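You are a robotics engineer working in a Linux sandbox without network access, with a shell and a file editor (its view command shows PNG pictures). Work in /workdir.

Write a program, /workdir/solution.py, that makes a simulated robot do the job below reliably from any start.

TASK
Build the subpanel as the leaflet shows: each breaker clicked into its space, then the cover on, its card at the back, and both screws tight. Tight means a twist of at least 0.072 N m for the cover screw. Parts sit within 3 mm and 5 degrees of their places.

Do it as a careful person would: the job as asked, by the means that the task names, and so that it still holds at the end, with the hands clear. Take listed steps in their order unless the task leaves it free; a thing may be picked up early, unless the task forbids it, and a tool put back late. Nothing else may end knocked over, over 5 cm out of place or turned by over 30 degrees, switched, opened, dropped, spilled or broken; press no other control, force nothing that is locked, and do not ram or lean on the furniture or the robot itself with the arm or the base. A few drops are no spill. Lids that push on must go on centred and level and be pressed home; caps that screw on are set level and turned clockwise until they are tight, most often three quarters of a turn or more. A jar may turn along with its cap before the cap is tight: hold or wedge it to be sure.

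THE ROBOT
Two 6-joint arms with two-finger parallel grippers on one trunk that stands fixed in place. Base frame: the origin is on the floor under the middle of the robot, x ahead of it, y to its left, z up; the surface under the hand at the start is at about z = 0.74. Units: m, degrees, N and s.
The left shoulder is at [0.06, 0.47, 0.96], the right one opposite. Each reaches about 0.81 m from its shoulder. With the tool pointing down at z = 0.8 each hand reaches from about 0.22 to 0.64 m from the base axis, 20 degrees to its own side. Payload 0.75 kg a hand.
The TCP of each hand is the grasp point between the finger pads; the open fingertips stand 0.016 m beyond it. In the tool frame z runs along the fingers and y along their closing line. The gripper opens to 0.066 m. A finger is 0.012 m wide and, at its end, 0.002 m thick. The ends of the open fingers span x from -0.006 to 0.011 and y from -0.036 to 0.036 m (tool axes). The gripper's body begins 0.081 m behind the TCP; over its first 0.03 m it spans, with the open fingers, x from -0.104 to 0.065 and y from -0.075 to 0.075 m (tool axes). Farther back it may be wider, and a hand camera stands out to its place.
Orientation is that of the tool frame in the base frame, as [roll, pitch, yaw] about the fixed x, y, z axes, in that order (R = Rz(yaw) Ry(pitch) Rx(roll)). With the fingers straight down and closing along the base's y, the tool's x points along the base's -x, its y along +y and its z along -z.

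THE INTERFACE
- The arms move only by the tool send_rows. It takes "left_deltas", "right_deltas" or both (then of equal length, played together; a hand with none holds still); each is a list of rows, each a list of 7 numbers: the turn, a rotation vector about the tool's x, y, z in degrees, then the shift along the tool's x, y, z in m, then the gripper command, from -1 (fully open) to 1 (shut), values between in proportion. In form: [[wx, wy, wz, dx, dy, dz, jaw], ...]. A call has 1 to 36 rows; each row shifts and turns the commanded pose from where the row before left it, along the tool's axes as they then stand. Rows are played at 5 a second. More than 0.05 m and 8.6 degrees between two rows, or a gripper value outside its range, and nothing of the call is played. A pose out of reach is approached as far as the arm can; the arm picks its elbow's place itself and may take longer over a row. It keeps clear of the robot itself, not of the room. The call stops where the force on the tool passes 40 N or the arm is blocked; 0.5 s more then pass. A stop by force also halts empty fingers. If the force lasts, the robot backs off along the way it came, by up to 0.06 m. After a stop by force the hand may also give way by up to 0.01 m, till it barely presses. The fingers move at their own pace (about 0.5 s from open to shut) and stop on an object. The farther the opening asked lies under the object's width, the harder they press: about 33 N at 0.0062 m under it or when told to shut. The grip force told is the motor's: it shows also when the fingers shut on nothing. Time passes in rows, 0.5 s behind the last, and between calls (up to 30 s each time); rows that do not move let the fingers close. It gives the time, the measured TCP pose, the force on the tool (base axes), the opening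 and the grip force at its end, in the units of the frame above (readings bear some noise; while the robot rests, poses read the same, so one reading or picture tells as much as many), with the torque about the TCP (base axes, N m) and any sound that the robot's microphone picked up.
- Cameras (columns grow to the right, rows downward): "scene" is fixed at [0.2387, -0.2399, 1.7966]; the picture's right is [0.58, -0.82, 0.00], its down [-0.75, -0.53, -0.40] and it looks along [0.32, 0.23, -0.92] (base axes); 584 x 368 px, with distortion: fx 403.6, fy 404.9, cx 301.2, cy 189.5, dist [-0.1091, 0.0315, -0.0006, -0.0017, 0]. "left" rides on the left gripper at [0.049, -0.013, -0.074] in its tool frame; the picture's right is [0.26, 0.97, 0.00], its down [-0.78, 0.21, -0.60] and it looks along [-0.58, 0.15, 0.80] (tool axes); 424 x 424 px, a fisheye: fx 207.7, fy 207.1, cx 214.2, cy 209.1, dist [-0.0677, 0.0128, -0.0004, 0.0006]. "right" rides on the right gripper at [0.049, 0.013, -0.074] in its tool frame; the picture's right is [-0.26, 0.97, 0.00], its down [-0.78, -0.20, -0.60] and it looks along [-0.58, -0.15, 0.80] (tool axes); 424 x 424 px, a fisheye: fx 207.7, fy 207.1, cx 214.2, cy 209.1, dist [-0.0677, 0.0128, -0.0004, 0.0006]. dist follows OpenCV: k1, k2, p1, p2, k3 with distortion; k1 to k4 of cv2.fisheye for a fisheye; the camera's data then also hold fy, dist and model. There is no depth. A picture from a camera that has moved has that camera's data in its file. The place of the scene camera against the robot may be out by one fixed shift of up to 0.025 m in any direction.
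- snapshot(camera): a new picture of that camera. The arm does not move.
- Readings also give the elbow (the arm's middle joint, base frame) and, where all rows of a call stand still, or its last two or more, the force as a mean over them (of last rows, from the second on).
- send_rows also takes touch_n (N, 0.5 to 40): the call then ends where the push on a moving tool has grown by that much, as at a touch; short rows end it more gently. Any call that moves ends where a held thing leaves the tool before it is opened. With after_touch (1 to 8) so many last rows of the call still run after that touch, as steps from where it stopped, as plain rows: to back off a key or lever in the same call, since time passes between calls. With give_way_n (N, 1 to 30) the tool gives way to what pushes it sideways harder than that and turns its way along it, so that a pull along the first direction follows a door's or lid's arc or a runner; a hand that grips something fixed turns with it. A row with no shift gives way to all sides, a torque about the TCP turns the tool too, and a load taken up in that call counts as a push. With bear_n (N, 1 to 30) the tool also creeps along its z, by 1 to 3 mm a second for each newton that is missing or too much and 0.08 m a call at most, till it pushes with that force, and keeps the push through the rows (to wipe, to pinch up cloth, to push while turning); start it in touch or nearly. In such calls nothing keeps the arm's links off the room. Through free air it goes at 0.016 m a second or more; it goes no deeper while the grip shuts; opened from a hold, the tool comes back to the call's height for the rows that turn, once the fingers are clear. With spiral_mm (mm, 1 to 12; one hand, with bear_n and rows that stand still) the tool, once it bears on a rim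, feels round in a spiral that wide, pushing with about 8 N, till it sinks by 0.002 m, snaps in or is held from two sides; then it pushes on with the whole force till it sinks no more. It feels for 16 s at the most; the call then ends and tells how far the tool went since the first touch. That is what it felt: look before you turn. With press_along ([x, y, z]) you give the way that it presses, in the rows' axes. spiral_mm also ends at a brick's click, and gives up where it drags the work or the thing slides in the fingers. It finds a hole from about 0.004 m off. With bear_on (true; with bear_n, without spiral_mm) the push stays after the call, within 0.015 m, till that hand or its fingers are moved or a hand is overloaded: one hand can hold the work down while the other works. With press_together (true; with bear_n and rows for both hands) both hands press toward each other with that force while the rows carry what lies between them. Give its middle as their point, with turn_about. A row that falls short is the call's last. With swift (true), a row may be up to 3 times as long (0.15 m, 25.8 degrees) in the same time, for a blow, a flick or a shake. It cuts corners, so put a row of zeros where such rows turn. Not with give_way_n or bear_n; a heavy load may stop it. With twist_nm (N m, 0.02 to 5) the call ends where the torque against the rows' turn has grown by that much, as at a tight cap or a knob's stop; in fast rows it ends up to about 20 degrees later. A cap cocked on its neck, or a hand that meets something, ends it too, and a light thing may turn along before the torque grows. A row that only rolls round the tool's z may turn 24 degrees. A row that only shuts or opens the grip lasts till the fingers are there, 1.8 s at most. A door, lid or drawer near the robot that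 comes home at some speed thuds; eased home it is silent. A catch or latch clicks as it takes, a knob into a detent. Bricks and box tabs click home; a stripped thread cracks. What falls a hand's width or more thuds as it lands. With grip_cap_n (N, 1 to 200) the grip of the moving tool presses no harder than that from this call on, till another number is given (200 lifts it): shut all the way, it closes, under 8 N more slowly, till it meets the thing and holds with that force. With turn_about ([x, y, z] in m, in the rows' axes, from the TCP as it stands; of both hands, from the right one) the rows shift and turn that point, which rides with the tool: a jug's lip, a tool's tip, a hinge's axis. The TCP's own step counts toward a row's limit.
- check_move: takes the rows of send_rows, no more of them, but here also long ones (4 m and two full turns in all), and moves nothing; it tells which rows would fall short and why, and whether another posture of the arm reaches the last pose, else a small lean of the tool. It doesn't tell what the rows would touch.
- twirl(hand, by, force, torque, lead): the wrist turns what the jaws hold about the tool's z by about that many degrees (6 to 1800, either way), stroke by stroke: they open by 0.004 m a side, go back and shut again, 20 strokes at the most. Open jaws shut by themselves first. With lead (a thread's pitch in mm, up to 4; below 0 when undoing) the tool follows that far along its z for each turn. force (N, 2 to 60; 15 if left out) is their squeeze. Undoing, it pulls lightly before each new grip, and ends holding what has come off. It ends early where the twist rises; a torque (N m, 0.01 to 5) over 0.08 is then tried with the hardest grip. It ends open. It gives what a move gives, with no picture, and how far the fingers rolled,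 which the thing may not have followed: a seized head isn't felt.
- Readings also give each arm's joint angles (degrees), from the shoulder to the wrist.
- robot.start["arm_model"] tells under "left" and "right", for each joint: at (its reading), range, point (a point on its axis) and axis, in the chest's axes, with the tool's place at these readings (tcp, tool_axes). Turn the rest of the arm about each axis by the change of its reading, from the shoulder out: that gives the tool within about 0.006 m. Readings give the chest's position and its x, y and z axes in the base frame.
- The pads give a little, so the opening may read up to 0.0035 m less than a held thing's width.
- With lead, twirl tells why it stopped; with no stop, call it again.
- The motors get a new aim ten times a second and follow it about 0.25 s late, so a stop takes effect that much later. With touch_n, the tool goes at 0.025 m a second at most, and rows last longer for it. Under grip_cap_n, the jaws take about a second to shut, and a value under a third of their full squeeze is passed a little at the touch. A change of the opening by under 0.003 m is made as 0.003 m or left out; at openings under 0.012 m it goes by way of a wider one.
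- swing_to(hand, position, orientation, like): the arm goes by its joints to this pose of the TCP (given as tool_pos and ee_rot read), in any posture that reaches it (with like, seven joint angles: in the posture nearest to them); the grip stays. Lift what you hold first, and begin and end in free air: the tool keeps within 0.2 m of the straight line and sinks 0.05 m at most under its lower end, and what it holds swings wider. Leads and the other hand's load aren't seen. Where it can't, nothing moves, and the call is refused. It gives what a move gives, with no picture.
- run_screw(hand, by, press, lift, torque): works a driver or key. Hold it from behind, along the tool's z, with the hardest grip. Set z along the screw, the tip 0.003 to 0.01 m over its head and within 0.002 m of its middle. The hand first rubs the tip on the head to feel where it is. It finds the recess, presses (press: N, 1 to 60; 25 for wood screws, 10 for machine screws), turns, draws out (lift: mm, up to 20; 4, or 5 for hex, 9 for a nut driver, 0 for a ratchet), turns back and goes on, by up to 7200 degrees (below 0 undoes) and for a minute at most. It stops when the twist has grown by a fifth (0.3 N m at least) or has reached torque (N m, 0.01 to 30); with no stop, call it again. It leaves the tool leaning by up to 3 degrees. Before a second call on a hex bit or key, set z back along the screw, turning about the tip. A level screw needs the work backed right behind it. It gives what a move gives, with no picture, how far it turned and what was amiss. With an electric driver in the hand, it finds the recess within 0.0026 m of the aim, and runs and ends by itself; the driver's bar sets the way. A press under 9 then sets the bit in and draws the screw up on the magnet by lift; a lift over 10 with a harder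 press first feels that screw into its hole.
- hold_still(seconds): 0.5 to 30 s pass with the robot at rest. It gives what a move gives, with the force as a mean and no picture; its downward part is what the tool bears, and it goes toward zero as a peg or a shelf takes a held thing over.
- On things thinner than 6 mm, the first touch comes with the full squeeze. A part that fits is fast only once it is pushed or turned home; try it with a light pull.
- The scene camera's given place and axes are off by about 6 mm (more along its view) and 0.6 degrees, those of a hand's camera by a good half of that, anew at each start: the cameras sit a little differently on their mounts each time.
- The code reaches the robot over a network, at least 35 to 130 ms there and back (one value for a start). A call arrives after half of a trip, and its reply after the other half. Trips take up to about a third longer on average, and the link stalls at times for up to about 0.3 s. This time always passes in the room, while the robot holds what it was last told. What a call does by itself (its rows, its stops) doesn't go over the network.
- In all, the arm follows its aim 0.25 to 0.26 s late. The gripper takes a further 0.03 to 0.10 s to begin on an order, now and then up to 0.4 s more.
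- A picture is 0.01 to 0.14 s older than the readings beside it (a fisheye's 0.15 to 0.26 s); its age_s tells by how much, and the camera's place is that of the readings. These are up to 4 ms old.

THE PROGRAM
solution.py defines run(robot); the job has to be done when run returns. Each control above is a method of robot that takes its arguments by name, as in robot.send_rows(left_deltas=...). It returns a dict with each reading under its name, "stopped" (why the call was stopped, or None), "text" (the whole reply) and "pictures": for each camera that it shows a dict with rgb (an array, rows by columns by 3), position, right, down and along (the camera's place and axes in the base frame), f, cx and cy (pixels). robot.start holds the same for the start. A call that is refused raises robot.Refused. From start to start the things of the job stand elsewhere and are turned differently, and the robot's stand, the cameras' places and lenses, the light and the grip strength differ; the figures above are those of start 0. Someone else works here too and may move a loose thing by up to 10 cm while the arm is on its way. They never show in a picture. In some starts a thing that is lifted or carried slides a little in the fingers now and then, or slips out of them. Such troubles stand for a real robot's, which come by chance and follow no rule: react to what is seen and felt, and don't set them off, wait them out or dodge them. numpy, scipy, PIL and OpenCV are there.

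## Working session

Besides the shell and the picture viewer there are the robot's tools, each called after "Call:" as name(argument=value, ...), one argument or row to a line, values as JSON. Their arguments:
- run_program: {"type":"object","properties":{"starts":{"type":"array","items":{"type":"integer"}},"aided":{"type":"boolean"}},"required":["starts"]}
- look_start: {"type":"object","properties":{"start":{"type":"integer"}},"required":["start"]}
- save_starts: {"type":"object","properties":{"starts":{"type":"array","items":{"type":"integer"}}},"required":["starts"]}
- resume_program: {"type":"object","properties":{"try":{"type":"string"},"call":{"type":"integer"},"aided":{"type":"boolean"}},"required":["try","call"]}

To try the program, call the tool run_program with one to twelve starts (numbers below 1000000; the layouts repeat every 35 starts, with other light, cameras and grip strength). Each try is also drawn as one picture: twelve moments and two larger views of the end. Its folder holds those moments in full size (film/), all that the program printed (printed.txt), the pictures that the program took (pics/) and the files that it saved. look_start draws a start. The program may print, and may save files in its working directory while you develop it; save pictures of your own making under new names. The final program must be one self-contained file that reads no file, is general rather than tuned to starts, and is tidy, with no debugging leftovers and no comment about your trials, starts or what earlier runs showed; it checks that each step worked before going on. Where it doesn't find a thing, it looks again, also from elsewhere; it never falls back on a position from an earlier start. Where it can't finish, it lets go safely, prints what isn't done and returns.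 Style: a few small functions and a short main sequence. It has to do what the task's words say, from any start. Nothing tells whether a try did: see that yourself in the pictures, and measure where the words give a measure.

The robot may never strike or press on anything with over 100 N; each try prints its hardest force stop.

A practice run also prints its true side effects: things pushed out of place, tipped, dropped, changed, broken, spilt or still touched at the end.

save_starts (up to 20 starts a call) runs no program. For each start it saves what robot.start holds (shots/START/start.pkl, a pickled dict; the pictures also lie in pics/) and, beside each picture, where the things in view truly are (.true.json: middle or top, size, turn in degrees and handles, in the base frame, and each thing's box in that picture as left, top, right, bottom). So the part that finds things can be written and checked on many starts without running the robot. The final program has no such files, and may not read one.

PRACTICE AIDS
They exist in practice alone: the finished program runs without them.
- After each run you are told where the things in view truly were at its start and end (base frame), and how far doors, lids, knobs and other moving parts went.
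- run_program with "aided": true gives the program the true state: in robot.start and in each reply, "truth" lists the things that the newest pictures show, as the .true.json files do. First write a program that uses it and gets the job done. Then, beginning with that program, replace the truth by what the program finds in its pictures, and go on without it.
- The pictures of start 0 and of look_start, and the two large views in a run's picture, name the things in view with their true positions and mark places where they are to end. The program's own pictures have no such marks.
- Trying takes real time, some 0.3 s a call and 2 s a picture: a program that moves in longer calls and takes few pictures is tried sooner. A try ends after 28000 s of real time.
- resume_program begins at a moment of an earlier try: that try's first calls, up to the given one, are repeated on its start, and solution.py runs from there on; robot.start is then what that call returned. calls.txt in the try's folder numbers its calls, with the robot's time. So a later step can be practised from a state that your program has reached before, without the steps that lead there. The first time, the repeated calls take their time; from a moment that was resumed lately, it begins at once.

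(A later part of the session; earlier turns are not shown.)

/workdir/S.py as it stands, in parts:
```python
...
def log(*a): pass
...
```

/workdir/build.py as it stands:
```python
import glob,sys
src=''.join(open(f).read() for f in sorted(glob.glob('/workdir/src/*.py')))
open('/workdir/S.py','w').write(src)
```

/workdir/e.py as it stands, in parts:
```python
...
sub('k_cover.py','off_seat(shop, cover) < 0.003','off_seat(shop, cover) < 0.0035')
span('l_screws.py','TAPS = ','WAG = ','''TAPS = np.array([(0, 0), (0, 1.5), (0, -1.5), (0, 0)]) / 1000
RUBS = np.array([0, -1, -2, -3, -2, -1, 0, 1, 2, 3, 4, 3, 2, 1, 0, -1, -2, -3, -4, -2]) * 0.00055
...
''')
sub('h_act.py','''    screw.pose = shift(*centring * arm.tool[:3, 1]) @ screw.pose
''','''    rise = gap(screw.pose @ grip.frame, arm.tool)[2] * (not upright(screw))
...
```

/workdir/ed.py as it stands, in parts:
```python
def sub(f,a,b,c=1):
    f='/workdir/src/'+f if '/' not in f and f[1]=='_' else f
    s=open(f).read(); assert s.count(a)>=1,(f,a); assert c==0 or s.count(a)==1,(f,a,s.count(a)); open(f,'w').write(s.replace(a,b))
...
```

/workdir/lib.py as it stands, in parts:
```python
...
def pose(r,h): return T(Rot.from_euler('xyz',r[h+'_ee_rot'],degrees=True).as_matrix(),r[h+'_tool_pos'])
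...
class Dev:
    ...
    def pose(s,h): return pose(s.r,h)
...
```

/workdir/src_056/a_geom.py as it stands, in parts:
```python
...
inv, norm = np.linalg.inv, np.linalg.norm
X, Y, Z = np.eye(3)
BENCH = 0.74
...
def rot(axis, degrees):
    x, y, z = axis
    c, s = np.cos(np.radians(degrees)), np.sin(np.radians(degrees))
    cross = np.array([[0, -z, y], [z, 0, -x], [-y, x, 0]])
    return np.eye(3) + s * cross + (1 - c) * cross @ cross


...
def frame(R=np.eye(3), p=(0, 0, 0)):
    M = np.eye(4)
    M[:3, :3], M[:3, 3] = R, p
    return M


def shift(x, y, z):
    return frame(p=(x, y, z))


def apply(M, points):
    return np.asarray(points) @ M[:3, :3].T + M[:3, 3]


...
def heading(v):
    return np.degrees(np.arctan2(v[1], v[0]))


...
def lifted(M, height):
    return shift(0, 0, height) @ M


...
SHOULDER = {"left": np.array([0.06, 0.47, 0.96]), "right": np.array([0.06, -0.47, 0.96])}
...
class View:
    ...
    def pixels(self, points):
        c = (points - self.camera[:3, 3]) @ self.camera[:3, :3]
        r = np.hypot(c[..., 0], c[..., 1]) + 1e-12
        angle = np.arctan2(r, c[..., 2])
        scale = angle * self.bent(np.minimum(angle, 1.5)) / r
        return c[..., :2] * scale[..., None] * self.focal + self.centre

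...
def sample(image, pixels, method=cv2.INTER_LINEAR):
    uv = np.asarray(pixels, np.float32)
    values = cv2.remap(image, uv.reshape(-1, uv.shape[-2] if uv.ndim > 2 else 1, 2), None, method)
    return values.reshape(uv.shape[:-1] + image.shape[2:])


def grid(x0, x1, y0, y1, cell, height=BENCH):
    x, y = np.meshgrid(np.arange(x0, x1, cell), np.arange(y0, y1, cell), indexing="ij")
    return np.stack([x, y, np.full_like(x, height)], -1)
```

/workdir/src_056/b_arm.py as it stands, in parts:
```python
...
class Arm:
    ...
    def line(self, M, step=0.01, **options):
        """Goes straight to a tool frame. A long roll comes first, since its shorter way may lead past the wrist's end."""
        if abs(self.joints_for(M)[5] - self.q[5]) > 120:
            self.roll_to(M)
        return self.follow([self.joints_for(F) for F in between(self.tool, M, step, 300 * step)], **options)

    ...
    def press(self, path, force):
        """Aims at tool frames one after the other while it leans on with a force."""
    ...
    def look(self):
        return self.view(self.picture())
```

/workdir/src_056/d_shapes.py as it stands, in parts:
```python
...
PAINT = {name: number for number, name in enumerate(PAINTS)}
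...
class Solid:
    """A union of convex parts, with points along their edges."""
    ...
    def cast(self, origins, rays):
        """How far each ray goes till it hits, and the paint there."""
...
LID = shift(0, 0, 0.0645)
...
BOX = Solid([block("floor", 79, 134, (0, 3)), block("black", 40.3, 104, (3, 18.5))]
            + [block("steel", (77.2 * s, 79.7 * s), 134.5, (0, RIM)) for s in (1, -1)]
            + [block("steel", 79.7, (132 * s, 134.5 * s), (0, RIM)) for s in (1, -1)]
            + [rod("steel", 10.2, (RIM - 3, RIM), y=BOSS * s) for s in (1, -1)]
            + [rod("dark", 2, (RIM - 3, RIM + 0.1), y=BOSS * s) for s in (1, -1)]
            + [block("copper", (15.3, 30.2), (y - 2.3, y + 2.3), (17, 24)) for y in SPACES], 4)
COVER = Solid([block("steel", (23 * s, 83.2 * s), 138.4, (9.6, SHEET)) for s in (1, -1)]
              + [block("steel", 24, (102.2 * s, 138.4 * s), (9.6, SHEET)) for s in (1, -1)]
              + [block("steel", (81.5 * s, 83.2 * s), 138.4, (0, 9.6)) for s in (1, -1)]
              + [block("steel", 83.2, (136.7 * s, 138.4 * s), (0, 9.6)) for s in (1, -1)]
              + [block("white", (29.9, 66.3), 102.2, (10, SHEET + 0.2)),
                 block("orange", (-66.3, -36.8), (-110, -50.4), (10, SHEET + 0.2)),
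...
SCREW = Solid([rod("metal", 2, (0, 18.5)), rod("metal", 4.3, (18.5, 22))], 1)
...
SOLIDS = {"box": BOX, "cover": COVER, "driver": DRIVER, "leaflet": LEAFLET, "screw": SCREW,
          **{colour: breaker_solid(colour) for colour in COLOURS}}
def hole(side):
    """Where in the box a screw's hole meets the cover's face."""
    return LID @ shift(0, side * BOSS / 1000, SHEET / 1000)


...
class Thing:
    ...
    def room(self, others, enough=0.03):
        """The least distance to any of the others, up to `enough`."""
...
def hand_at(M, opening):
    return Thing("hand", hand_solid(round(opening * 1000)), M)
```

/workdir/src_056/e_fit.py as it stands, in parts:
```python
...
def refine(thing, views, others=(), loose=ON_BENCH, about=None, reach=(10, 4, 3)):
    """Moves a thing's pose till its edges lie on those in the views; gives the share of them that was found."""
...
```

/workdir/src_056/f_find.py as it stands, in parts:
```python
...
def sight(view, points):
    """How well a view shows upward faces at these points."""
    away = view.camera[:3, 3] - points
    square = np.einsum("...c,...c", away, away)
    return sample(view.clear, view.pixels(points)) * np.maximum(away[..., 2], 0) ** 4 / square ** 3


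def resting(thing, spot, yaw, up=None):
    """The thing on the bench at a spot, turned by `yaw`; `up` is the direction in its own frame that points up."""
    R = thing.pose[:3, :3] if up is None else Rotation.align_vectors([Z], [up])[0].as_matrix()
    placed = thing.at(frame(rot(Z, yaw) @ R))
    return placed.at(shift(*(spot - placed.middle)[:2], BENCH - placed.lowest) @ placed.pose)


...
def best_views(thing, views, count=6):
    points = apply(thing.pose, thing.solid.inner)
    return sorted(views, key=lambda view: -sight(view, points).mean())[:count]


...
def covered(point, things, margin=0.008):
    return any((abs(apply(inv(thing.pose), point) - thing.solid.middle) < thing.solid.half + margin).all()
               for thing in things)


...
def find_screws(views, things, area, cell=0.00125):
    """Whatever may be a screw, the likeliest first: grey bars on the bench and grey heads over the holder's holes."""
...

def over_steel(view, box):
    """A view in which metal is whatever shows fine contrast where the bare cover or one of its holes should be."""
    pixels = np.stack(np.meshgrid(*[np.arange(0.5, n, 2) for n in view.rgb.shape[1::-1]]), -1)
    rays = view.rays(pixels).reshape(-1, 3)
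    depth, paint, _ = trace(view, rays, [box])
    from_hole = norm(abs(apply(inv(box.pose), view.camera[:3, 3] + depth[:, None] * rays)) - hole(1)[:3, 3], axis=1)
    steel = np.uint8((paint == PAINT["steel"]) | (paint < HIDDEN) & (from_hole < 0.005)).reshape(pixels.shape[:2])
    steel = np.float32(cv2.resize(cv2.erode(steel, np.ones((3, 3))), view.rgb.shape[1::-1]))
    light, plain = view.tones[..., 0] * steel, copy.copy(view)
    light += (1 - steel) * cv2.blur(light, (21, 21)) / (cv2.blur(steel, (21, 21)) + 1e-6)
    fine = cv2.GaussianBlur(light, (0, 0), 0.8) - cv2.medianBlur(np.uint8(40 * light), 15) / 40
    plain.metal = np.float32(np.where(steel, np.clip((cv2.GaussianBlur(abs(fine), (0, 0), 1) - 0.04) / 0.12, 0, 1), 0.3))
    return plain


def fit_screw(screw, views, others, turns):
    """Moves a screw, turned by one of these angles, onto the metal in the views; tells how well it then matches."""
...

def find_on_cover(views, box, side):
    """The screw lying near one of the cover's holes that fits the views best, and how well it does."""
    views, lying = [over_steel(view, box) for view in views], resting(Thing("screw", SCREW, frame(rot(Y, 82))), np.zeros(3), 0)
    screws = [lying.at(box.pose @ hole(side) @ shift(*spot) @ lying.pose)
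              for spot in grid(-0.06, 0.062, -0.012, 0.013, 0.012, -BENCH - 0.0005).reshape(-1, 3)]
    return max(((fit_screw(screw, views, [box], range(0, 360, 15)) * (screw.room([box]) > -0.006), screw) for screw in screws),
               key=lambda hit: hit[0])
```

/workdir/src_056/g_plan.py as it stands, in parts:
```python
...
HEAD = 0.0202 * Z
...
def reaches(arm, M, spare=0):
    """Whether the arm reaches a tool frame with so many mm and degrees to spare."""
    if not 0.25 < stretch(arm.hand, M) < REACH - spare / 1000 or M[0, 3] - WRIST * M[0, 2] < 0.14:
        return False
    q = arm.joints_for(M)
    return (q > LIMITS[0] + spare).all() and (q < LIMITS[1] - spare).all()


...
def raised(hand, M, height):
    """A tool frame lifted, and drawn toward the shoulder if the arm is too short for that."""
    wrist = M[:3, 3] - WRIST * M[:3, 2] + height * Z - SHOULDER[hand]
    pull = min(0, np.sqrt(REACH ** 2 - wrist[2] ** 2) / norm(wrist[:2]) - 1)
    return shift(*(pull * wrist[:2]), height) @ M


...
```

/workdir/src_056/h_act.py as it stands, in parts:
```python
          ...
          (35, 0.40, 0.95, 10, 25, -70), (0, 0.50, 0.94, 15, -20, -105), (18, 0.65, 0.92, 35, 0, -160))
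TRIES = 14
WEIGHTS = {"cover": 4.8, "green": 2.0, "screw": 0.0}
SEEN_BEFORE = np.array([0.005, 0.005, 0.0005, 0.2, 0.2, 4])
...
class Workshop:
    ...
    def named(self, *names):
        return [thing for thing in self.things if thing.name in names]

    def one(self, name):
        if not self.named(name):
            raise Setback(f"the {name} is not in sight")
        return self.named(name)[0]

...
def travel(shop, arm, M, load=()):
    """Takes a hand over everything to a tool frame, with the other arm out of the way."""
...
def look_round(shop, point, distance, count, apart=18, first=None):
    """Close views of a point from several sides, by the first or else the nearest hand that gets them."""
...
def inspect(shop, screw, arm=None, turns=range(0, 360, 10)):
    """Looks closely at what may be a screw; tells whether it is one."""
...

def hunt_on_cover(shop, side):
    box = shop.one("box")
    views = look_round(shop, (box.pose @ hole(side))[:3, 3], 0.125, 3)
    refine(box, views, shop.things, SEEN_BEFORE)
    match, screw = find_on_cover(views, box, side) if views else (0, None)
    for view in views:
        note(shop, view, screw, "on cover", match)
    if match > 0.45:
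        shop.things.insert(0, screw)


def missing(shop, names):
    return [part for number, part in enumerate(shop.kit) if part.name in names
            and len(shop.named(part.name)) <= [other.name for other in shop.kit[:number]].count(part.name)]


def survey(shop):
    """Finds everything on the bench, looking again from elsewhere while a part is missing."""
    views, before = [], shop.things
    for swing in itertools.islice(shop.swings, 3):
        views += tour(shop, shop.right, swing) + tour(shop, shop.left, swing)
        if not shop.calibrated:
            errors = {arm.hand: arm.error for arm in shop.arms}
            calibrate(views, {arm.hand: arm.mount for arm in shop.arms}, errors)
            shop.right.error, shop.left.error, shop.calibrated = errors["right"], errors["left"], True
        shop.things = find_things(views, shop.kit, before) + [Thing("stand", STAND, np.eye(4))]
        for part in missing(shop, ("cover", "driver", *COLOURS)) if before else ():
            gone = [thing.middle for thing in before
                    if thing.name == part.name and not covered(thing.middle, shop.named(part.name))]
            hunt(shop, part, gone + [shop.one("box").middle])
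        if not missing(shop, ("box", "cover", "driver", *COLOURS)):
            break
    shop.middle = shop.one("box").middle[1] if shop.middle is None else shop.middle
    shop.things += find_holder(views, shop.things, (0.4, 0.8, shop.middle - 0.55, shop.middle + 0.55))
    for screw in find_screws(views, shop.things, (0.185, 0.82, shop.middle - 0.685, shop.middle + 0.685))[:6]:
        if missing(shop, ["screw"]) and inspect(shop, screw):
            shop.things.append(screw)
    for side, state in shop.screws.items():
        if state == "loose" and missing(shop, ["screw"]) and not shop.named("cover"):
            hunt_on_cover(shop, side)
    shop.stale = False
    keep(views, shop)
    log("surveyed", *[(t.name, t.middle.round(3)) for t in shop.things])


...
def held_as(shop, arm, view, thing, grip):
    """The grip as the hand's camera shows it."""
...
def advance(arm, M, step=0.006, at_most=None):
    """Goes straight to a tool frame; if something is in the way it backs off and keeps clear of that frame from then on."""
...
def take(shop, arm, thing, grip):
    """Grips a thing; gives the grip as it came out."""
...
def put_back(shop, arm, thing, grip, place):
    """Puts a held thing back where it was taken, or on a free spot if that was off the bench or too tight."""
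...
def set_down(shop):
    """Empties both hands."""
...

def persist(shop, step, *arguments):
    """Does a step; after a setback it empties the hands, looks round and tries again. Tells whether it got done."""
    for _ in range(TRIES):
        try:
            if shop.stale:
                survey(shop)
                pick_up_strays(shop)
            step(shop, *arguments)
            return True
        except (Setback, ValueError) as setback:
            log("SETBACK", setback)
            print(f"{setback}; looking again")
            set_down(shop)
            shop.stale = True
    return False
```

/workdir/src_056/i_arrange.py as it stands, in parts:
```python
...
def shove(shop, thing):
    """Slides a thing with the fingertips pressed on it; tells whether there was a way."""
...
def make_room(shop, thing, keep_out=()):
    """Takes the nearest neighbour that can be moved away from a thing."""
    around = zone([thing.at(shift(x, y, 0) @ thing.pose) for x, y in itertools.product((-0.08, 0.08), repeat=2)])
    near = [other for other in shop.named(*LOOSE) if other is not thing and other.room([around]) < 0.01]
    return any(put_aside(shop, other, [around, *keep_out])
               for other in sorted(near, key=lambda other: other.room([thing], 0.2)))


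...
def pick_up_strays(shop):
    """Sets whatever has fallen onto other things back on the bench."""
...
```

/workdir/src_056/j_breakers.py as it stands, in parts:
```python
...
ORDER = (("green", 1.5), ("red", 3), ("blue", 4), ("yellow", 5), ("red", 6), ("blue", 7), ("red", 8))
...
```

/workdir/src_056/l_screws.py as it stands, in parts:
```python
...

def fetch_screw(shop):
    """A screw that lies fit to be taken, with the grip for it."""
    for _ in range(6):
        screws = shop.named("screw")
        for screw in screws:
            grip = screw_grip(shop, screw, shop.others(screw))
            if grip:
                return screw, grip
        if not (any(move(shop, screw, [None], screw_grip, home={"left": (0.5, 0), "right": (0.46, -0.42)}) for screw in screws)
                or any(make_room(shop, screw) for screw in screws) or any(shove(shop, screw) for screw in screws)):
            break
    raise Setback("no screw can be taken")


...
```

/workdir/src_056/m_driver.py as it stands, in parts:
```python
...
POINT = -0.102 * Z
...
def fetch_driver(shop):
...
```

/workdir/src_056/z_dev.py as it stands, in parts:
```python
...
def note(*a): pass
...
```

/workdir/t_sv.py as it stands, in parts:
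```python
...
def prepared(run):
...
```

View /workdir/v/a.png

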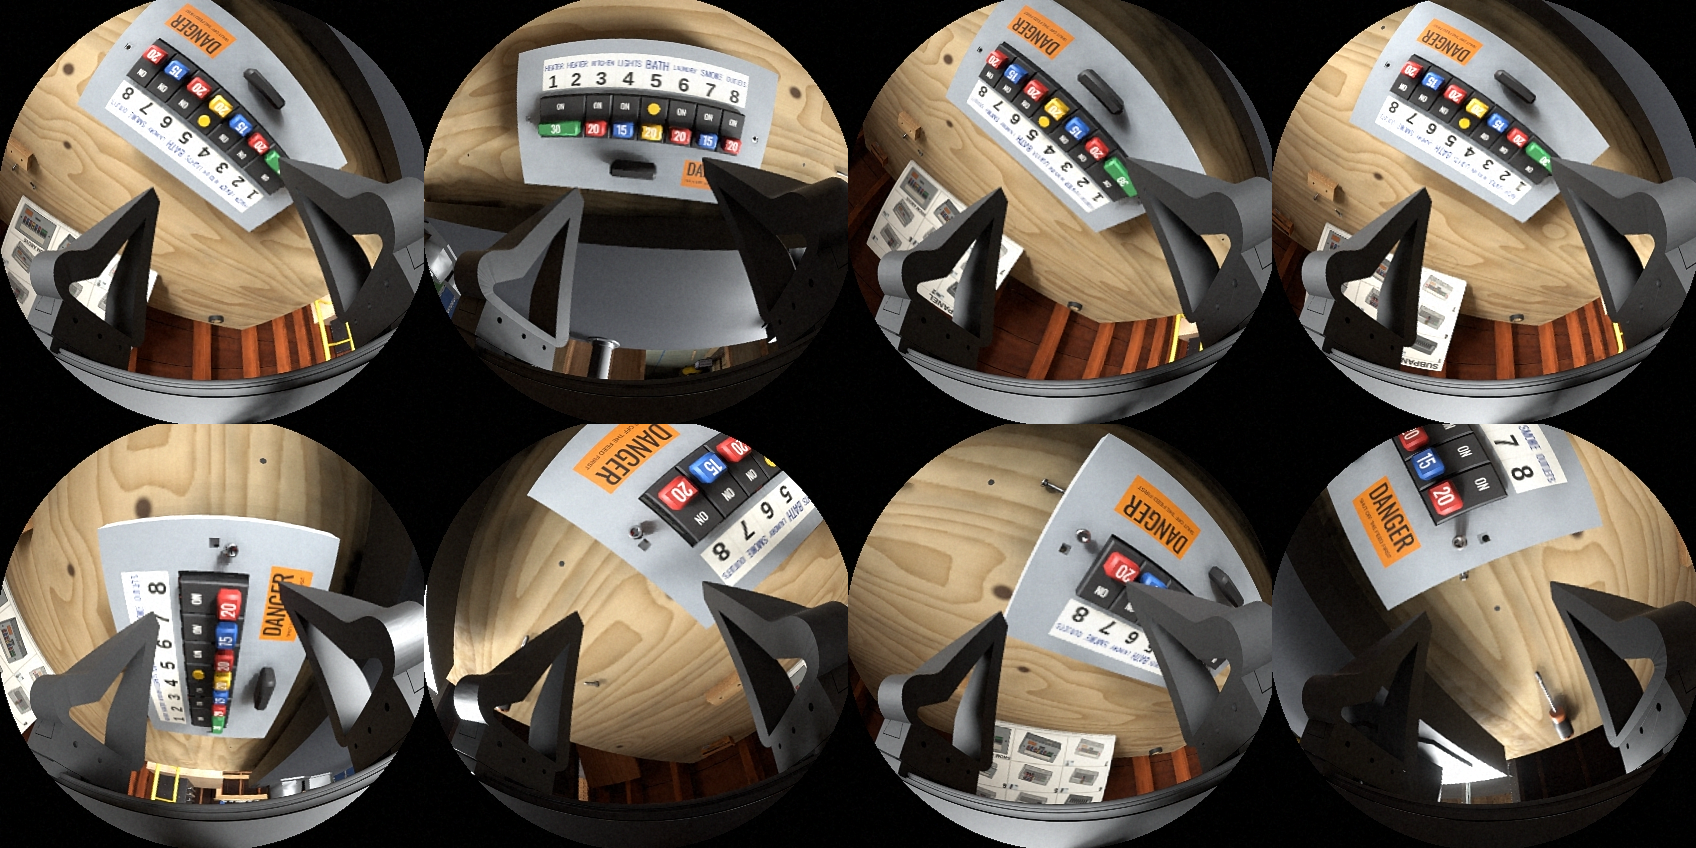

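```bash
cd /workdir; export OMP_NUM_THREADS=1; sed -n 1,208p src/b_arm.py; cat ed.py tidy.py src/z_dev.py; grep -n "def grid" -A6 src/a_geom.py; grep -n "def sample" -A8 src/*.py;  for f in runs/05[56]*/printed.txt; do uniq -c $f | sort -rn | head -1; done | sort -rn | head -8
```

```text
# ---------------------------------------------------------------- arm control

OPEN = 0.066
CREEP = 10
POSE_WEIGHT = np.array([1000, 1000, 700, 0.5, 0.5, 0.6])
LIFT, ROLL = np.eye(6)[[1, 5]]
JOINT_SETS = np.array(list(itertools.product((0.0, 1.0), repeat=6)))[1:]
COMPLIANCE = np.array([0.3, 0.16, 0.14, 1.0, 1.0, 1.0])
JOINT_JUMP = np.array([0.06, 0.12, 0.14, 0.17, 0.25, 0.2])
WAG = np.outer(np.sin(np.radians([*range(30, 361, 30), 0, 0, 0])), ROLL)


def read_pose(reply, hand):
    angles = Rotation.from_euler("xyz", reply[hand + "_ee_rot"], degrees=True)
    return frame(angles.as_matrix(), reply[hand + "_tool_pos"])


def read_joints(reply, hand):
    return inverse(hand, read_pose(reply, hand))


def lag(hand, q, side, load):
    """How far a joint's command has to lead it, against gravity and friction, when it turns to that side."""
    elbow, wrist, tool = links(hand, q)
    out = rot(Z, q[0])[:, 0]
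    masses = np.array([0.3 * SHOULDER[hand] + 0.7 * elbow, 0.45 * elbow + 0.55 * wrist,
                       wrist + 0.075 * tool[:3, 2]]) @ out
    shoulder = np.array([7.5, 7.5, 7.5 + 2 * load]) @ (masses - SHOULDER[hand] @ out)
    forearm = 7.5 * np.sum(masses[1:] - elbow @ out)
    sag = np.array([0, -0.18 * shoulder, -0.12 * forearm, 0, 0, 0])
    return sag + side * np.array([0.2, 0.54 + 0.085 * abs(shoulder), 0.48, 0.26, 0.28, 0.24])


def between(A, B, step=0.01, degrees=3):
    """Frames on the straight way from A to B."""
    way = gap(A, B)
    count = int(max(norm(way[:3]) / step, norm(way[3:]) / degrees)) + 1
    return [nudged(A, way * k / count) for k in range(1, count + 1)]


class Arm:
    """One arm: `tool` is its true tool frame, `q` its joints as read and `command` what its motors were told."""

    def __init__(self, robot, hand):
        self.robot, self.hand, self.jaw, self.load, self.snaps, self.holding = robot, hand, -1.0, 0.0, 0, None
        self.mount = inv(read_pose(robot.start, hand)) @ camera_frame(robot.start["pictures"][hand])
        self.error, self.bias, self.side = np.zeros(12), np.zeros(6), np.ones(6)
        self.read(robot.start)
        self.command, self.unsure, self.parked, self.blocked = self.q, True, False, []
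        self.carried, self.swivelled = (), False

    def read(self, reply):
        self.reply = reply
        self.snaps += "snap" in reply["text"]
        self.q = read_joints(reply, self.hand)
        self.opening = reply[self.hand + "_width"]
        self.force = np.array(reply.get(self.hand + "_mean force", reply[self.hand + "_contact_force"]))
        self.twist = -read_pose(reply, self.hand)[:3, 2] @ reply[self.hand + "_torque"]

    @property
    def tool(self):
        return forward(self.hand, self.q + self.error[:6])

    def joints_for(self, M):
        return inverse(self.hand, M) - self.error[:6]

    def sync(self):
        """Sets the command outright, after a call that has changed it by an unknown amount."""
        self.command, self.unsure = self.q + lag(self.hand, self.q, self.side, self.load) + self.bias, False
        M = forward(self.hand, self.command)
        angles = Rotation.from_matrix(M[:3, :3]).as_euler("xyz", degrees=True)
        mirror = [-1, 1, 1, 1, -1, 1, -1] if self.hand == "left" else 1
        with contextlib.suppress(self.robot.Refused):
            self.read(self.robot.swing_to(hand=self.hand, position=M[:3, 3].tolist(), orientation=angles.tolist(),
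                                          like=(np.insert(self.command, 2, 0) * mirror).tolist()))

    def send(self, commands, **options):
        """Plays joint commands as rows; False if the call was stopped."""
        rows, last = [], forward(self.hand, self.command)
        for q in commands:
            for M in between(last, forward(self.hand, q), 0.048, 8.4):
                step, last = inv(last) @ M, M
                rows.append((np.r_[rotvec(step), step[:3, 3], self.jaw].tolist(), M))
        for first in range(0, len(rows), 36):
            steps, frames = zip(*rows[first:first + 36])
            try:
                self.read(self.robot.send_rows(**{self.hand + "_deltas": list(steps)}, **options))
            except self.robot.Refused as refusal:
                log("REFUSED", refusal)
                return False
            self.command = inverse(self.hand, frames[-1])
            if self.reply["stopped"] or "out of reach" in self.reply["text"]:
                self.command = self.q + lag(self.hand, self.q, self.side, self.load) + self.bias
                self.unsure = True
                return False
        return True

    def follow(self, path, extra=0.0, free=True, wait=2, **options):
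        """Takes the joints along a path. In free air it also learns what is left of their lag."""
        commands, at, run = [self.command], self.q.copy(), np.zeros(6)
        for q in path:
            moving = abs(q - at) > 0.04
            side = np.where(moving, np.sign(q - at), self.side)
            run = run * (side == self.side) + moving * abs(q - at)
            at, self.side = np.where(moving, q, at), side
            commands.append(np.where(moving, q + lag(self.hand, q, side, self.load) + self.bias + extra, commands[-1]))
        done = self.send(commands[1:] + commands[-1:] * wait, **options)
        if done and free:
            self.bias += np.where(run > 0.5, 0.45, 0) * np.clip(at - self.q, -1, 1)
        return done

    def roll_to(self, M):
        self.follow([self.q + ROLL * angle for angle in np.linspace(0, self.joints_for(M)[5] - self.q[5], 9)[1:]])

    def line(self, M, step=0.01, **options):
        """Goes straight to a tool frame. A long roll comes first, since its shorter way may lead past the wrist's end."""
        if abs(self.joints_for(M)[5] - self.q[5]) > 120:
            self.roll_to(M)
        return self.follow([self.joints_for(F) for F in between(self.tool, M, step, 300 * step)], **options)

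    def jacobian(self, point=np.eye(4)):
        """The shift (m) and turn of a point on the tool for a degree of each joint."""
        moved = [forward(self.hand, self.q + self.error[:6] + step) for step in np.eye(6) * 0.01]
        return np.array([gap(self.tool @ point, M @ point) for M in moved]).T * 100

    def dip(self, way, slack=0.0, point=np.eye(4)):
        """Raises or lowers a point on the tool with the shoulder alone; gives by how much that joint fell short."""
        goal = self.q + LIFT * way / self.jacobian(point)[2, 1]
        self.follow(np.linspace(self.q, goal, 3)[1:], slack, free=False)
        return slack + LIFT * (goal - self.q)

    def above(self, M, height, point=np.eye(4)):
        """The tool frame at some height from which the shoulder alone leads down to M."""
        return forward(self.hand, inverse(self.hand, M) + LIFT * height / self.jacobian(point)[2, 1])

    def aim(self, M, heights, point, weight):
        """Comes down by these heights on a way that the shoulder alone will take on to M; gives that joint's slack."""
        for _ in range(3):
            self.line(self.above(M, heights[0], point), 0.006)
            slack, way = 0.0, self.jacobian(point)[:, 1]
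            for height in heights[1:]:
                slack = self.dip(height + gap(self.tool @ point, M @ point)[2], slack, point)
            aside = np.diag(weight) @ (np.eye(6) - np.outer(way / way[2], np.eye(6)[2]))
            self.rest(CREEP)
            self.settle(M, 0.6, 8, point, aside, JOINT_SETS[JOINT_SETS[:, 1] == 0], CREEP)
            log("aimed", (aside @ gap(M @ point, self.tool @ point)).round(1), round(1000 * gap(M @ point, self.tool @ point)[2], 1), slack[1].round(2))
            miss = gap(M @ point, self.tool @ point)
            if norm(aside[:2] @ miss) < 1.0 and miss[2] > heights[-1] / 2:
                break
        return slack

    def steady(self, M, point):
        """Wags the wrist, which frees the sticking joints, and steers a point on the tool back onto its way down to M."""
        command = self.command.copy()
        for _ in range(8):
            self.send(command + 10 * WAG)
            J = self.jacobian(point)[:3, [0, 4, 1]]
            steps = np.linalg.solve(J, gap(self.tool @ point, M @ point)[:3])[:2]
            log("   steady", (1000 * J[:, :2] @ steps).round(1), steps.round(2), round(1000 * gap(M @ point, self.tool @ point)[2], 1), self.force)
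            if norm(J[:2, :2] @ steps) < 0.0006:
                break
            command[[0, 4]] += np.clip(0.7 * steps, -0.6, 0.6)

    def press(self, path, force):
        """Aims at tool frames one after the other while it leans on with a force."""
        torque, commands, last = np.degrees(force @ self.jacobian()[:3]), [], self.q
        for M in path:
            q = self.joints_for(M)
            side = np.where(abs(q - last) > 0.1, np.sign(q - last), np.clip(torque, -1, 1))
            commands.append(q + lag(self.hand, q, side, self.load) + self.bias + COMPLIANCE * torque)
            last = q
        return self.send(commands + commands[-1:] * 2)

    def settle(self, M, within=0.8, tries=8, point=np.eye(4), weight=np.diag(POSE_WEIGHT), sets=JOINT_SETS, wait=2):
        """Brings the tool to within so many mm of a frame, turning as few of the sticky joints as will do."""
        extra = np.zeros(6)
        for _ in range(tries):
            miss = weight @ gap(self.tool @ point, M @ point)
            if norm(miss[:2]) < within and abs(miss[2]) < 1.5 * within and norm(miss[3:]) < max(0.8, within / 2):
                break
            J = weight @ self.jacobian(point)
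            steps = np.linalg.pinv(J * sets[:, None, :]) @ miss
            cost = ((steps @ J.T - miss) ** 2).sum(1) + sets @ (JOINT_JUMP * norm(J, axis=0)) ** 2
            goal = self.q + steps[cost.argmin()]
            self.follow([goal], extra, False, wait)
            extra += 0.6 * (goal - self.q) * sets[cost.argmin()]
        return norm(gap(self.tool, M)[:3]) * 1000

    def grip(self, opening, **options):
        self.jaw = 1 - 2 * opening / OPEN
        self.send([self.command] * 2, **options)
        return self.opening

    def picture(self):
        return self.robot.snapshot(camera=self.hand)["pictures"][self.hand]

    def view(self, picture):
        view = View(picture, self.hand, inverse(self.hand, camera_frame(picture) @ inv(self.mount)), self.opening)
        posed(view, self.mount, self.error)
        return view

    def rest(self, rows=3):
        self.send([self.command] * rows)

    def look(self):
        return self.view(self.picture())
def sub(f,a,b,c=1):
    f='/workdir/src/'+f if '/' not in f and f[1]=='_' else f
    s=open(f).read(); assert s.count(a)>=1,(f,a); assert c==0 or s.count(a)==1,(f,a,s.count(a)); open(f,'w').write(s.replace(a,b))
def span(f,a,b,new):
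    """replace from a up to (not including) b; b=None: to the end"""
    f='/workdir/src/'+f; s=open(f).read(); i=s.index(a); j=len(s) if b is None else s.index(b,i+1); open(f,'w').write(s[:i]+new+s[j:])
"""tidy.py : solution.py without the dev hooks"""
import glob,re,ast
src='\n\n\n'.join(open(f).read().strip('\n') for f in sorted(glob.glob('/workdir/src/*.py')) if 'z_dev' not in f)+'\n'
def sub(a,b):
    global src
    assert src.count(a)==1,(src.count(a),a)
    src=src.replace(a,b)
src=re.sub(r'^ *for view in views:\n *note\(.*\n','',src,flags=re.M)
src=re.sub(r'^ *(note|log|keep|checkpoint)\(.*\n','',src,flags=re.M)
src=re.sub(r'^ *T\.append\(.*\n','',src,flags=re.M)
sub("except self.robot.Refused as refusal:","except self.robot.Refused:")
sub("views, before = look_round(shop, screw.middle, 0.125, 3, first=arm), screw.pose","views = look_round(shop, screw.middle, 0.125, 3, first=arm)")
sub("""    match = fit_screw(screw, views, shop.things, turns) if views else 0
    return match > 0.35
""","""    return bool(views) and fit_screw(screw, views, shop.things, turns) > 0.35
""")
sub("""    before, thing.pose = thing.pose, thing.pose if best[1] is None else best[1]
    if best[1] is None:
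        raise Setback(f"the {thing.name} is not where it was")
""","""    if best[1] is None:
        raise Setback(f"the {thing.name} is not where it was")
    thing.pose = best[1]
""")
sub("""    view, before = shop.right.look(), cover.pose
    match = refine(cover, [view], shop.things + [hand_at(arm.tool, arm.opening)], HANGING, reach=(16, 6, 3))
    if match < 0.3:
""","""    if refine(cover, [shop.right.look()], shop.things + [hand_at(arm.tool, arm.opening)], HANGING, reach=(16, 6, 3)) < 0.3:
""")
sub("""        done = arm.line(M, 0.006) and (arm.settle(M, within, 4) < 3 or arm.settle(M, within, 4) < 5)
        return done
""","""        return arm.line(M, 0.006) and (arm.settle(M, within, 4) < 3 or arm.settle(M, within, 4) < 5)
""")
sub("rubs, forces, T = arm.jacobian(point), arm.command.copy(), arm.q[0], list(RUBS), [], []","rubs, forces = arm.jacobian(point), arm.command.copy(), arm.q[0], list(RUBS), []")
sub("onward, side, bearing = unit(M[:3, 2] * [1, 1, 0]), np.sign","side, bearing = np.sign")
sub("        at = 1000 * gap(M @ point, arm.tool @ point)[:3]\n","")
sub("    a = gap(M, arm.tool)[:3] * 1000\n","")
sub("arm, twists, T = self.arm, [0, 0], []","arm, twists = self.arm, [0, 0]")
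sub('''def wrap(degrees):
    return (degrees + 180) % 360 - 180


''','')
src=re.sub(r'\n    def on_plane.*\n.*\n.*\n','',src)
src='''"""Builds the subpanel: clicks the breakers in, sets the cover on and tightens its two screws.

The hand cameras first calibrate both arms on the bench's grain. Things are then found by fitting their shapes to the
pictures, and are looked at again before each grip. A step that goes wrong raises a Setback: the hands are emptied,
the bench is surveyed anew and the step is tried again.
"""
'''+src
open('/workdir/solution.py','w').write(src)
tree=ast.parse(src)
for f in ast.walk(tree):
    if isinstance(f,ast.FunctionDef):
        st={n.id for n in ast.walk(f) if isinstance(n,ast.Name) and isinstance(n.ctx,ast.Store)}|{a.arg for a in f.args.args}
        ld={n.id for n in ast.walk(f) if isinstance(n,ast.Name) and isinstance(n.ctx,ast.Load)}
        if st-ld-{'_','self'}: print('unused in',f.name,st-ld-{'_','self'})
loads=[n.id for n in ast.walk(tree) if isinstance(n,ast.Name) and isinstance(n.ctx,ast.Load)]+[n.attr for n in ast.walk(tree) if isinstance(n,ast.Attribute) and isinstance(n.ctx,ast.Load)]
tops=[n.name for n in ast.walk(tree) if isinstance(n,(ast.FunctionDef,ast.ClassDef))]+[x.id for n in tree.body if isinstance(n,ast.Assign) for x in ast.walk(n) if isinstance(x,ast.Name) and isinstance(x.ctx,ast.Store)]+[n.attr for n in ast.walk(tree) if isinstance(n,ast.Attribute) and isinstance(n.ctx,ast.Store)]
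print('unused',sorted(set(tops)-set(loads)))
import builtins
known=set(tops)|set(dir(builtins))|{n.id for n in ast.walk(tree) if isinstance(n,ast.Name) and isinstance(n.ctx,ast.Store)}|{a.arg for a in ast.walk(tree) if isinstance(a,ast.arg)}|{(a.asname or a.name) for a in ast.walk(tree) if isinstance(a,ast.alias)}|{h.name for h in ast.walk(tree) if isinstance(h,ast.ExceptHandler)}
print('undefined',{n.id for n in ast.walk(tree) if isinstance(n,ast.Name)}-known,'lines',src.count('\n'),'longest',sorted(map(len,src.split('\n')))[-5:])


# ---- development only
def note(*a): pass
def log(*a): pass
def checkpoint(*a): pass
def keep(*a): pass
191:def grid(x0, x1, y0, y1, cell, height=BENCH):
192-    x, y = np.meshgrid(np.arange(x0, x1, cell), np.arange(y0, y1, cell), indexing="ij")
193-    return np.stack([x, y, np.full_like(x, height)], -1)
194-
src/a_geom.py:185:def sample(image, pixels, method=cv2.INTER_LINEAR):
src/a_geom.py-186-    uv = np.asarray(pixels, np.float32)
src/a_geom.py-187-    values = cv2.remap(image, uv.reshape(-1, uv.shape[-2] if uv.ndim > 2 else 1, 2), None, method)
src/a_geom.py-188-    return values.reshape(uv.shape[:-1] + image.shape[2:])
src/a_geom.py-189-
src/a_geom.py-190-
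src/a_geom.py-191-def grid(x0, x1, y0, y1, cell, height=BENCH):
src/a_geom.py-192-    x, y = np.meshgrid(np.arange(x0, x1, cell), np.arange(y0, y1, cell), indexing="ij")
src/a_geom.py-193-    return np.stack([x, y, np.full_like(x, height)], -1)
     14 no screw can be taken; looking again
     13 no screw can be taken; looking again
      4 the right arm was stopped on its way; looking again
      2 the screw is not in the fingers; looking again
      2 the left arm was stopped on its way; looking again
      1 the yellow is not in the fingers; looking again
      1 the screw is not in the fingers; looking again
      1 the right arm was stopped on its way; looking again
```

```bash
cd /workdir; export OMP_NUM_THREADS=1; python3 - <<'E'
from ed import *
span('f_find.py','def find_on_cover',None,'''def marks_on_cover(views, box):
    """Spots in the box's frame, away from the holes, where something seems to lie on the cover's steel; the likeliest first."""
    spots = grid(-0.082, 0.083, -0.136, 0.137, 0.002, 0.0785)
    points, total, weight = np.float32(apply(box.pose, spots.reshape(-1, 3)).reshape(spots.shape)), 0, 0.1
    for view in best_views(box, views, 10):
        metal = sample(over_steel(view, box, np.nan).metal, view.pixels(points))
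        seen = sight(view, points) * np.isfinite(metal)
        total, weight = total + seen * np.nan_to_num(metal), weight + seen
    _, paint = box.solid.cast(spots.reshape(-1, 3) + 0.1 * Z, -Z[None])
    bare = (paint == PAINT["steel"]).reshape(weight.shape) & (norm(abs(spots) - hole(1)[:3, 3], axis=-1) > 0.016)
    level = cv2.GaussianBlur(np.float32(bare * total / weight), (0, 0), 2)
    peaks = (level == cv2.dilate(level, np.ones((15, 15)))) & (level > 0.25)
    log("marks", level[peaks], spots[peaks])
    return spots[peaks][np.argsort(-level[peaks])]


def find_on_cover(views, box, spots):
    """The screw lying near one of these spots of the cover that fits the views best, and how well it does."""
    views, lying = [over_steel(view, box) for view in views], resting(Thing("screw", SCREW, frame(rot(Y, 82))), np.zeros(3), 0)
    screws = [lying.at(box.pose @ shift(x, y, hole(1)[2, 3] - BENCH - 0.0005) @ lying.pose) for x, y, _ in spots]
    return max(((fit_screw(screw, views, [box], range(0, 360, 15)) * (screw.room([box]) > -0.006), screw) for screw in screws),
               key=lambda hit: hit[0])
''')
sub('f_find.py','def over_steel(view, box):','def over_steel(view, box, elsewhere=0.3):')
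sub('f_find.py','/ 0.12, 0, 1), 0.3))','/ 0.12, 0, 1), elsewhere))')
span('h_act.py','def hunt_on_cover','def missing','''def hunt_on_cover(shop, spot, span):
    """Looks closely for a screw that lies on the cover, within so far of a spot in the box's frame."""
    box = shop.one("box")
    views = look_round(shop, apply(box.pose, spot), 0.125, 3)
    refine(box, views, shop.things, SEEN_BEFORE)
    spots = spot + grid(-span, span + 0.001, -0.012, 0.013, 0.012, 0).reshape(-1, 3)
    match, screw = find_on_cover(views, box, spots) if views else (0, None)
    for view in views:
        note(shop, view, screw, "on cover", match)
    if match > 0.45 and not covered(screw.middle, shop.named("screw")):
        shop.things.insert(0, screw)


def hunt_on_bench(shop, views, near, far):
    for screw in find_screws(views, shop.things, (near, far, shop.middle - 0.685, shop.middle + 0.685))[:6]:
        if missing(shop, ["screw"]) and not covered(screw.middle, shop.named("screw"), 0) and inspect(shop, screw):
            shop.things.append(screw)


def hunt_screws(shop, views):
    """Looks for the loose screws on the bench, then by the cover's holes, on the rest of the cover and farther out."""
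    hunt_on_bench(shop, views, 0.185, 0.82)
    if missing(shop, ["screw"]) and "cover" not in [part.name for part in shop.kit]:
        places = [(hole(side)[:3, 3], 0.06) for side, state in shop.screws.items() if state == "loose"]
        for spot, span in places + [(spot, 0.012) for spot in marks_on_cover(views, shop.one("box"))[:3]]:
            if missing(shop, ["screw"]):
                hunt_on_cover(shop, spot, span)
        if missing(shop, ["screw"]):
            hunt_on_bench(shop, views, 0.78, 0.87)


''')
span('h_act.py','    for screw in find_screws(views, shop.things, (0.185, 0.82','    shop.stale = False','    hunt_screws(shop, views)\n')
sub('l_screws.py','''def fetch_screw(shop):''','''def rake(shop, screw):
    """Draws a screw that lies too far out nearer with the screwdriver's shaft; tells whether there was a way."""
    arm, outward = shop.right, (screw.middle - SHOULDER["right"]) * [1, 1, 0]
    if norm(outward) < 0.7:
        return False
    driver, grip = fetch_driver(shop)
    others = [thing for thing in shop.others(screw) if thing is not driver]
    for length, slant, side in itertools.product((0.09, 0.06), (45, 37, 30, 22), (1, -1)):
        at = frame(rot(Z, heading(outward) + side * slant), apply(screw.pose, HEAD) * [1, 1, 0] + BENCH * Z)
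        poses = [at @ frame(rot(Y, -83), (0.018, side * y, 0.003)) @ shift(*-POINT) for y in np.arange(-0.03, length, 0.005)]
        if all(reaches(arm, F @ grip.frame, 1) and driver.at(F).room(others) > 0.006
               and hand_at(F @ grip.frame, grip.width).room(others) > 0.006 for F in poses[::3]):
            take(shop, arm, driver, grip)
            travel(shop, arm, lifted(poses[0] @ grip.frame, 0.03), [(driver, grip)])
            grip = held_as(shop, arm, arm.look(), driver, grip)
            advance(arm, lifted(poses[0] @ grip.frame, 0.012))
            arm.press([lifted(F @ grip.frame, -0.002) for F in poses[:1] * 3 + poses], -Z)
            note(shop, arm.look(), driver.at(arm.tool @ inv(grip.frame)), "raked", slant, side, length, arm.force)
            arm.line(raised(arm.hand, arm.tool, 0.03), free=False)
            put_back(shop, arm, *arm.holding)
            survey(shop)
            return True
    return False


def fetch_screw(shop):''')
sub('l_screws.py','''or any(make_room(shop, screw) for screw in screws) or any(shove(shop, screw) for screw in screws)):''','''or any(make_room(shop, screw) for screw in screws)
                or any(rake(shop, screw) or shove(shop, screw) for screw in screws)):''')
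span('h_act.py','def persist',None,'''def persist(shop, step, *arguments):
    """Does a step; after a setback it empties the hands, looks round and tries again. Tells whether it got done."""
    setbacks = []
    while len(setbacks) < TRIES and setbacks[-REPEATS:] != setbacks[-1:] * REPEATS or not setbacks:
        try:
            if shop.stale:
                survey(shop)
                pick_up_strays(shop)
            step(shop, *arguments)
            return True
        except (Setback, ValueError) as setback:
            log("SETBACK", setback)
            print(f"{setback}; looking again")
            setbacks.append(str(setback))
            set_down(shop)
            shop.stale = True
    return False
''')
sub('h_act.py','''    while len(setbacks) < TRIES and setbacks[-REPEATS:] != setbacks[-1:] * REPEATS or not setbacks:
''','''    while len(setbacks) < TRIES and (len(setbacks) < REPEATS or len(set(setbacks[-REPEATS:])) > 1):
''')
sub('h_act.py','TRIES = 14','TRIES, REPEATS = 14, 7')
E
python3 build.py; cat > t_a.py <<'E'
from t_sv import *
import time
S.log=lambda *a:print('   ',*[np.round(x,3).tolist() if isinstance(x,np.ndarray) else x for x in a])
def fullbox():
    parts=list(BOX.parts)
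    for part,place in [(SOLIDS[c],shift(0,.0254*(4.5-s),.013)) for c,s in ORDER]+[(COVER,LID)]:
        parts+=[(p,apply(place,np.divide(c,1000))*1000) for p,c in part.parts]
    return Solid(parts,4)
if __name__=='__main__':
  B=fullbox()
  for run,ks,xy,yaw in eval(sys.argv[1]):
    V,idx,e=prepared(run)
    for k in ks:
        W=V[idx[k]:idx[k]+24]
        box=Thing('box',B,frame(rot(Z,yaw),(*xy,BENCH)))
        for r in ((24,10,4),(4,3)): m=refine(box,best_views(box,W),[],reach=r)
        t=time.time();print(run,k,round(m,2),box.pose[:2,3].round(3));sp=marks_on_cover(W,box);print(round(time.time()-t,1),'s')
        if len(sp):
            near=sorted(W,key=lambda v:-sight(v,apply(box.pose,sp[:1]))[0])[:3]
            print('  fit',[(round(mm,2),apply(inv(box.pose),s.middle).round(3)) for mm,s in [find_on_cover(near,box,x+grid(-.012,.013,-.012,.013,.012,0).reshape(-1,3)) for x in sp[:3]]])
E
(timeout 100 python3 t_a.py "[('056_start176',[1,2,5,13],(.328,-.166),5)]" > /tmp/o1 & timeout 100 python3 t_a.py "[('056_start186',[0,2],(.317,-.173),-3),('056_start193',[2,5],(.32,-.173),0)]" >/tmp/o2; wait); cat /tmp/o1 /tmp/o2
```

```text
056_start176 1 0.76 [ 0.328 -0.169]
    marks [0.7670000195503235] [[0.082, -0.068, 0.078]]
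1.0 s
  fit [(np.float32(0.74), array([ 0.074, -0.065,  0.079]))]
056_start176 2 0.75 [ 0.329 -0.169]
    marks [0.5559999942779541, 0.3089999854564667] [[0.074, -0.068, 0.078], [0.082, 0.136, 0.078]]
0.8 s
  fit [(np.float32(0.8), array([ 0.074, -0.065,  0.079])), (np.float32(0.3), array([0.092, 0.116, 0.079]))]
056_start176 5 0.69 [ 0.329 -0.169]
    marks [0.3569999933242798, 0.6489999890327454, 0.2529999911785126] [[-0.042, 0.136, 0.078], [0.076, -0.062, 0.078], [0.082, 0.136, 0.078]]
0.8 s
  fit [(np.float32(0.76), array([ 0.073, -0.065,  0.079])), (np.float32(0.2), array([-0.047,  0.125,  0.079])), (np.float32(0.3), array([0.088, 0.121, 0.079]))]
056_start176 13 0.77 [ 0.329 -0.169]
    marks [0.753000020980835, 0.4869999885559082] [[0.078, -0.062, 0.078], [0.082, 0.074, 0.078]]
1.0 s
  fit [(np.float32(0.77), array([ 0.074, -0.067,  0.079])), (np.float32(0.43), array([0.082, 0.077, 0.079]))]
056_start186 0 0.68 [ 0.317 -0.172]
    marks [0.6449999809265137, 0.36899998784065247, 0.39399999380111694, 0.2639999985694885] [[-0.038, 0.028, 0.078], [-0.012, 0.108, 0.078], [0.022, 0.108, 0.078], [0.082, 0.136, 0.078]]
0.8 s
  fit [(np.float32(0.37), array([-0.034,  0.023,  0.079])), (np.float32(0.4), array([0.035, 0.129, 0.079])), (np.float32(0.45), array([-0.002,  0.107,  0.079]))]
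056_start186 2 0.68 [ 0.319 -0.171]
    marks [0.675000011920929] [[-0.04, 0.028, 0.078]]
0.8 s
  fit [(np.float32(0.63), array([-0.038,  0.02 ,  0.079]))]
056_start193 2 0.68 [ 0.317 -0.169]
    marks [0.3490000069141388, 0.2540000081062317, 0.30300000309944153] [[-0.038, 0.012, 0.078], [-0.012, 0.108, 0.078], [0.022, 0.108, 0.078]]
0.7 s
  fit [(np.float32(0.41), array([-0.038,  0.003,  0.079])), (np.float32(0.39), array([0.043, 0.13 , 0.079])), (np.float32(0.44), array([-0.016,  0.13 ,  0.079]))]
056_start193 5 0.68 [ 0.318 -0.17 ]
    marks [0.4099999964237213] [[-0.036, 0.006, 0.078]]
0.6 s
  fit [(np.float32(0.2), array([-0.037,  0.003,  0.079]))]
```

```bash
cd /workdir; cat dev.py | head -80; cat bundle.py; cat m_res.py; grep -n "snapshot" runs/056_start193/calls.txt | sed -n 24,40p
```

```text
"""dev harness: logging, checkpoints, resume"""
import S,pickle,os,time,traceback,copy
from S import *
np.set_printoptions(precision=4,suppress=True,linewidth=200)
MM=np.array([1000,1000,1000,1,1,1])
class Counting:
    def __init__(s,r): s._r=r;s.n=0;s.start=r.start;s.Refused=r.Refused;s.t=0;s.truth=[];s.seen={}
    def __getattr__(s,k):
        f=getattr(s._r,k)
        def g(**a):
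            s.n+=1
            if s.n>CAP: raise RuntimeError("call cap")
            r=f(**a);s.t=r.get('t',s.t)
            pickle.dump((s.n,k,a,{x:y for x,y in r.items() if x not in('pictures','truth')},[(x.hand,x.command) for x in ARMS]),TR);TR.flush()
            if k=='snapshot': s.truth=r.get('truth',[]);s.seen.update({(t['name'],tuple(t['centre'])):t for t in s.truth})
            elif r.get('stopped') or 'heard' in r['text'] or 'out of reach' in r['text']:
                log('   !!',k,r.get('stopped') or '',*[l[:150] for l in r['text'].split('\n') if 'heard' in l or 'out of reach' in l])
            return r
        return g
CAP=3000;ARMS=[];TR=None;R=None;LOG=None;VS=None;NV=0
def log(*a): print(f'[{R.n} {R.t:.0f}s]',*a,file=LOG,flush=True)
def g1(A,B): return (gap(A,B)*MM).round(1)
def note(shop,view,thing,tag,value='',before=None,pose=None):
    global NV
    pose=thing.pose if pose is None and thing is not None else pose;ex=[]
    if view is not None:
        v=copy.copy(view);v.__dict__.pop('tones',0);v.__dict__.pop('clear',0)
        v.tag=f'{NV} {tag} {thing.name if thing else ""}';v.things=([thing.at(thing.pose)] if thing else [])+[o.at(o.pose) for o in shop.things if o is not thing];v.truth=R.truth
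        v.things=[(t.name,t.pose,None if t.solid in S.SOLIDS.values() or t.name in('screw','holder','stand') else t.solid.parts) for t in v.things]
        pickle.dump(v,VS);VS.flush();ex.append(f'v{NV}');NV+=1
        if thing is not None and R.truth:
            t=min(R.truth,key=lambda t:norm(t['centre']-thing.middle));ex.append(f"truth {t['name']} {((t['centre']-thing.middle)*1e3).round(1)} tilt {t['tilt']}")
    log(tag,thing.name if thing else '',np.round(value,4) if not isinstance(value,str) else value,'' if before is None else g1(before,pose),*ex)
NS=0
def keep(views,shop):
    global NS
    W=[copy.copy(v) for v in views]
    for v in W: v.__dict__.pop('tones',0);v.__dict__.pop('clear',0)
    pickle.dump((W,{a.hand:a.mount for a in shop.arms},{a.hand:a.error for a in shop.arms},list(R.seen.values()),shop.things,shop.kit),open(f'survey{NS}.pkl','wb'));NS+=1;R.seen={}
    ARMS[:]=shop.arms
def checkpoint(shop,tag):
    for a in shop.arms: a.robot=None
    pickle.dump((R.n,shop),open(f'cp_{tag}.pkl','wb'));log('CHECKPOINT',tag)
    for a in shop.arms: a.robot=R
def restore(path):
    n,shop=pickle.load(open(f'/workdir/runs/{path}.pkl','rb'))
    for a in shop.arms: a.robot=R
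    for t in shop.things+shop.kit:
        for s in list(S.SOLIDS.values())+[S.SCREW,S.HOLDER,S.STAND]:
            if len(s.parts)==len(t.solid.parts) and [p for p,_ in s.parts]==[p for p,_ in t.solid.parts]: t.solid=s
    ARMS[:]=shop.arms
    if 'screws' not in shop.__dict__: shop.screws={s:'entered' if s in shop.entered else 'loose' for s in (-1,1)}
    for a in shop.arms: a.read(a.reply);a.__dict__.setdefault('carried',());a.__dict__.setdefault('swivelled',False)
    return shop
def begin(robot):
    global R,LOG,VS,TR
    TR=open('trace.pk','wb')
    R=Counting(robot);LOG=open('log.txt','w');VS=open('views.pk','wb');S.note=note;S.checkpoint=checkpoint;S.log=log;S.keep=keep
    return R
def guarded(f):
    def run(robot):
        try: f(begin(robot))
        except Exception as e: log(traceback.format_exc());print('EXC',repr(e)[:200])
        print('calls',R.n,'t',round(R.t),'cpu',round(time.process_time()))
    return run
"""bundle.py MAIN.py : self-contained solution.py with the dev harness"""
import sys,os
os.system('python3 /workdir/build.py')
out='import sys,types\n'
for n in ('S','dev'):
    out+=f"_m=sys.modules['{n}']=types.ModuleType('{n}');exec(compile({open(f'/workdir/{n}.py').read()!r},'/workdir/{n}.py','exec'),_m.__dict__)\n"
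open('/workdir/solution.py','w').write(out+open(sys.argv[1]).read())
import S,dev,os
from dev import *
@guarded
def run(robot):
    shop=restore('046_start54/cp_7')
    tap=S.tap_in;todo=[0,1]
    def t(arm,M):
        if todo and todo.pop(0):
            arm.grip(.02);arm.line(lifted(arm.tool,.02));arm.grip(0);log('FORCED DROP screw');raise Setback('forced')
        return tap(arm,M)
    def t2(arm,M):
        if todo and todo.pop(0):
            arm.line(shift(.006,0,0)@arm.tool);arm.grip(.02);arm.line(lifted(arm.tool,.02));arm.grip(0);log('FORCED DROP screw');raise Setback('forced')
        return tap(arm,M)
    S.tap_in=t2
    print(persist(shop,screw_cover))
    for a in shop.arms: park(shop,a)
81:81 139.6 s snapshot
86:86 175.6 s snapshot
89:89 182.8 s snapshot
92:92 189.8 s snapshot
95:95 196.5 s snapshot
98:98 201.7 s snapshot
101:101 210.5 s snapshot
104:104 217.4 s snapshot
108:108 228.1 s snapshot
112:112 239.8 s snapshot
115:115 247.2 s snapshot
118:118 252.2 s snapshot
121:121 260.4 s snapshot
124:124 268.8 s snapshot
127:127 276.4 s snapshot
130:130 284.4 s snapshot
133:133 293.5 s snapshot
```

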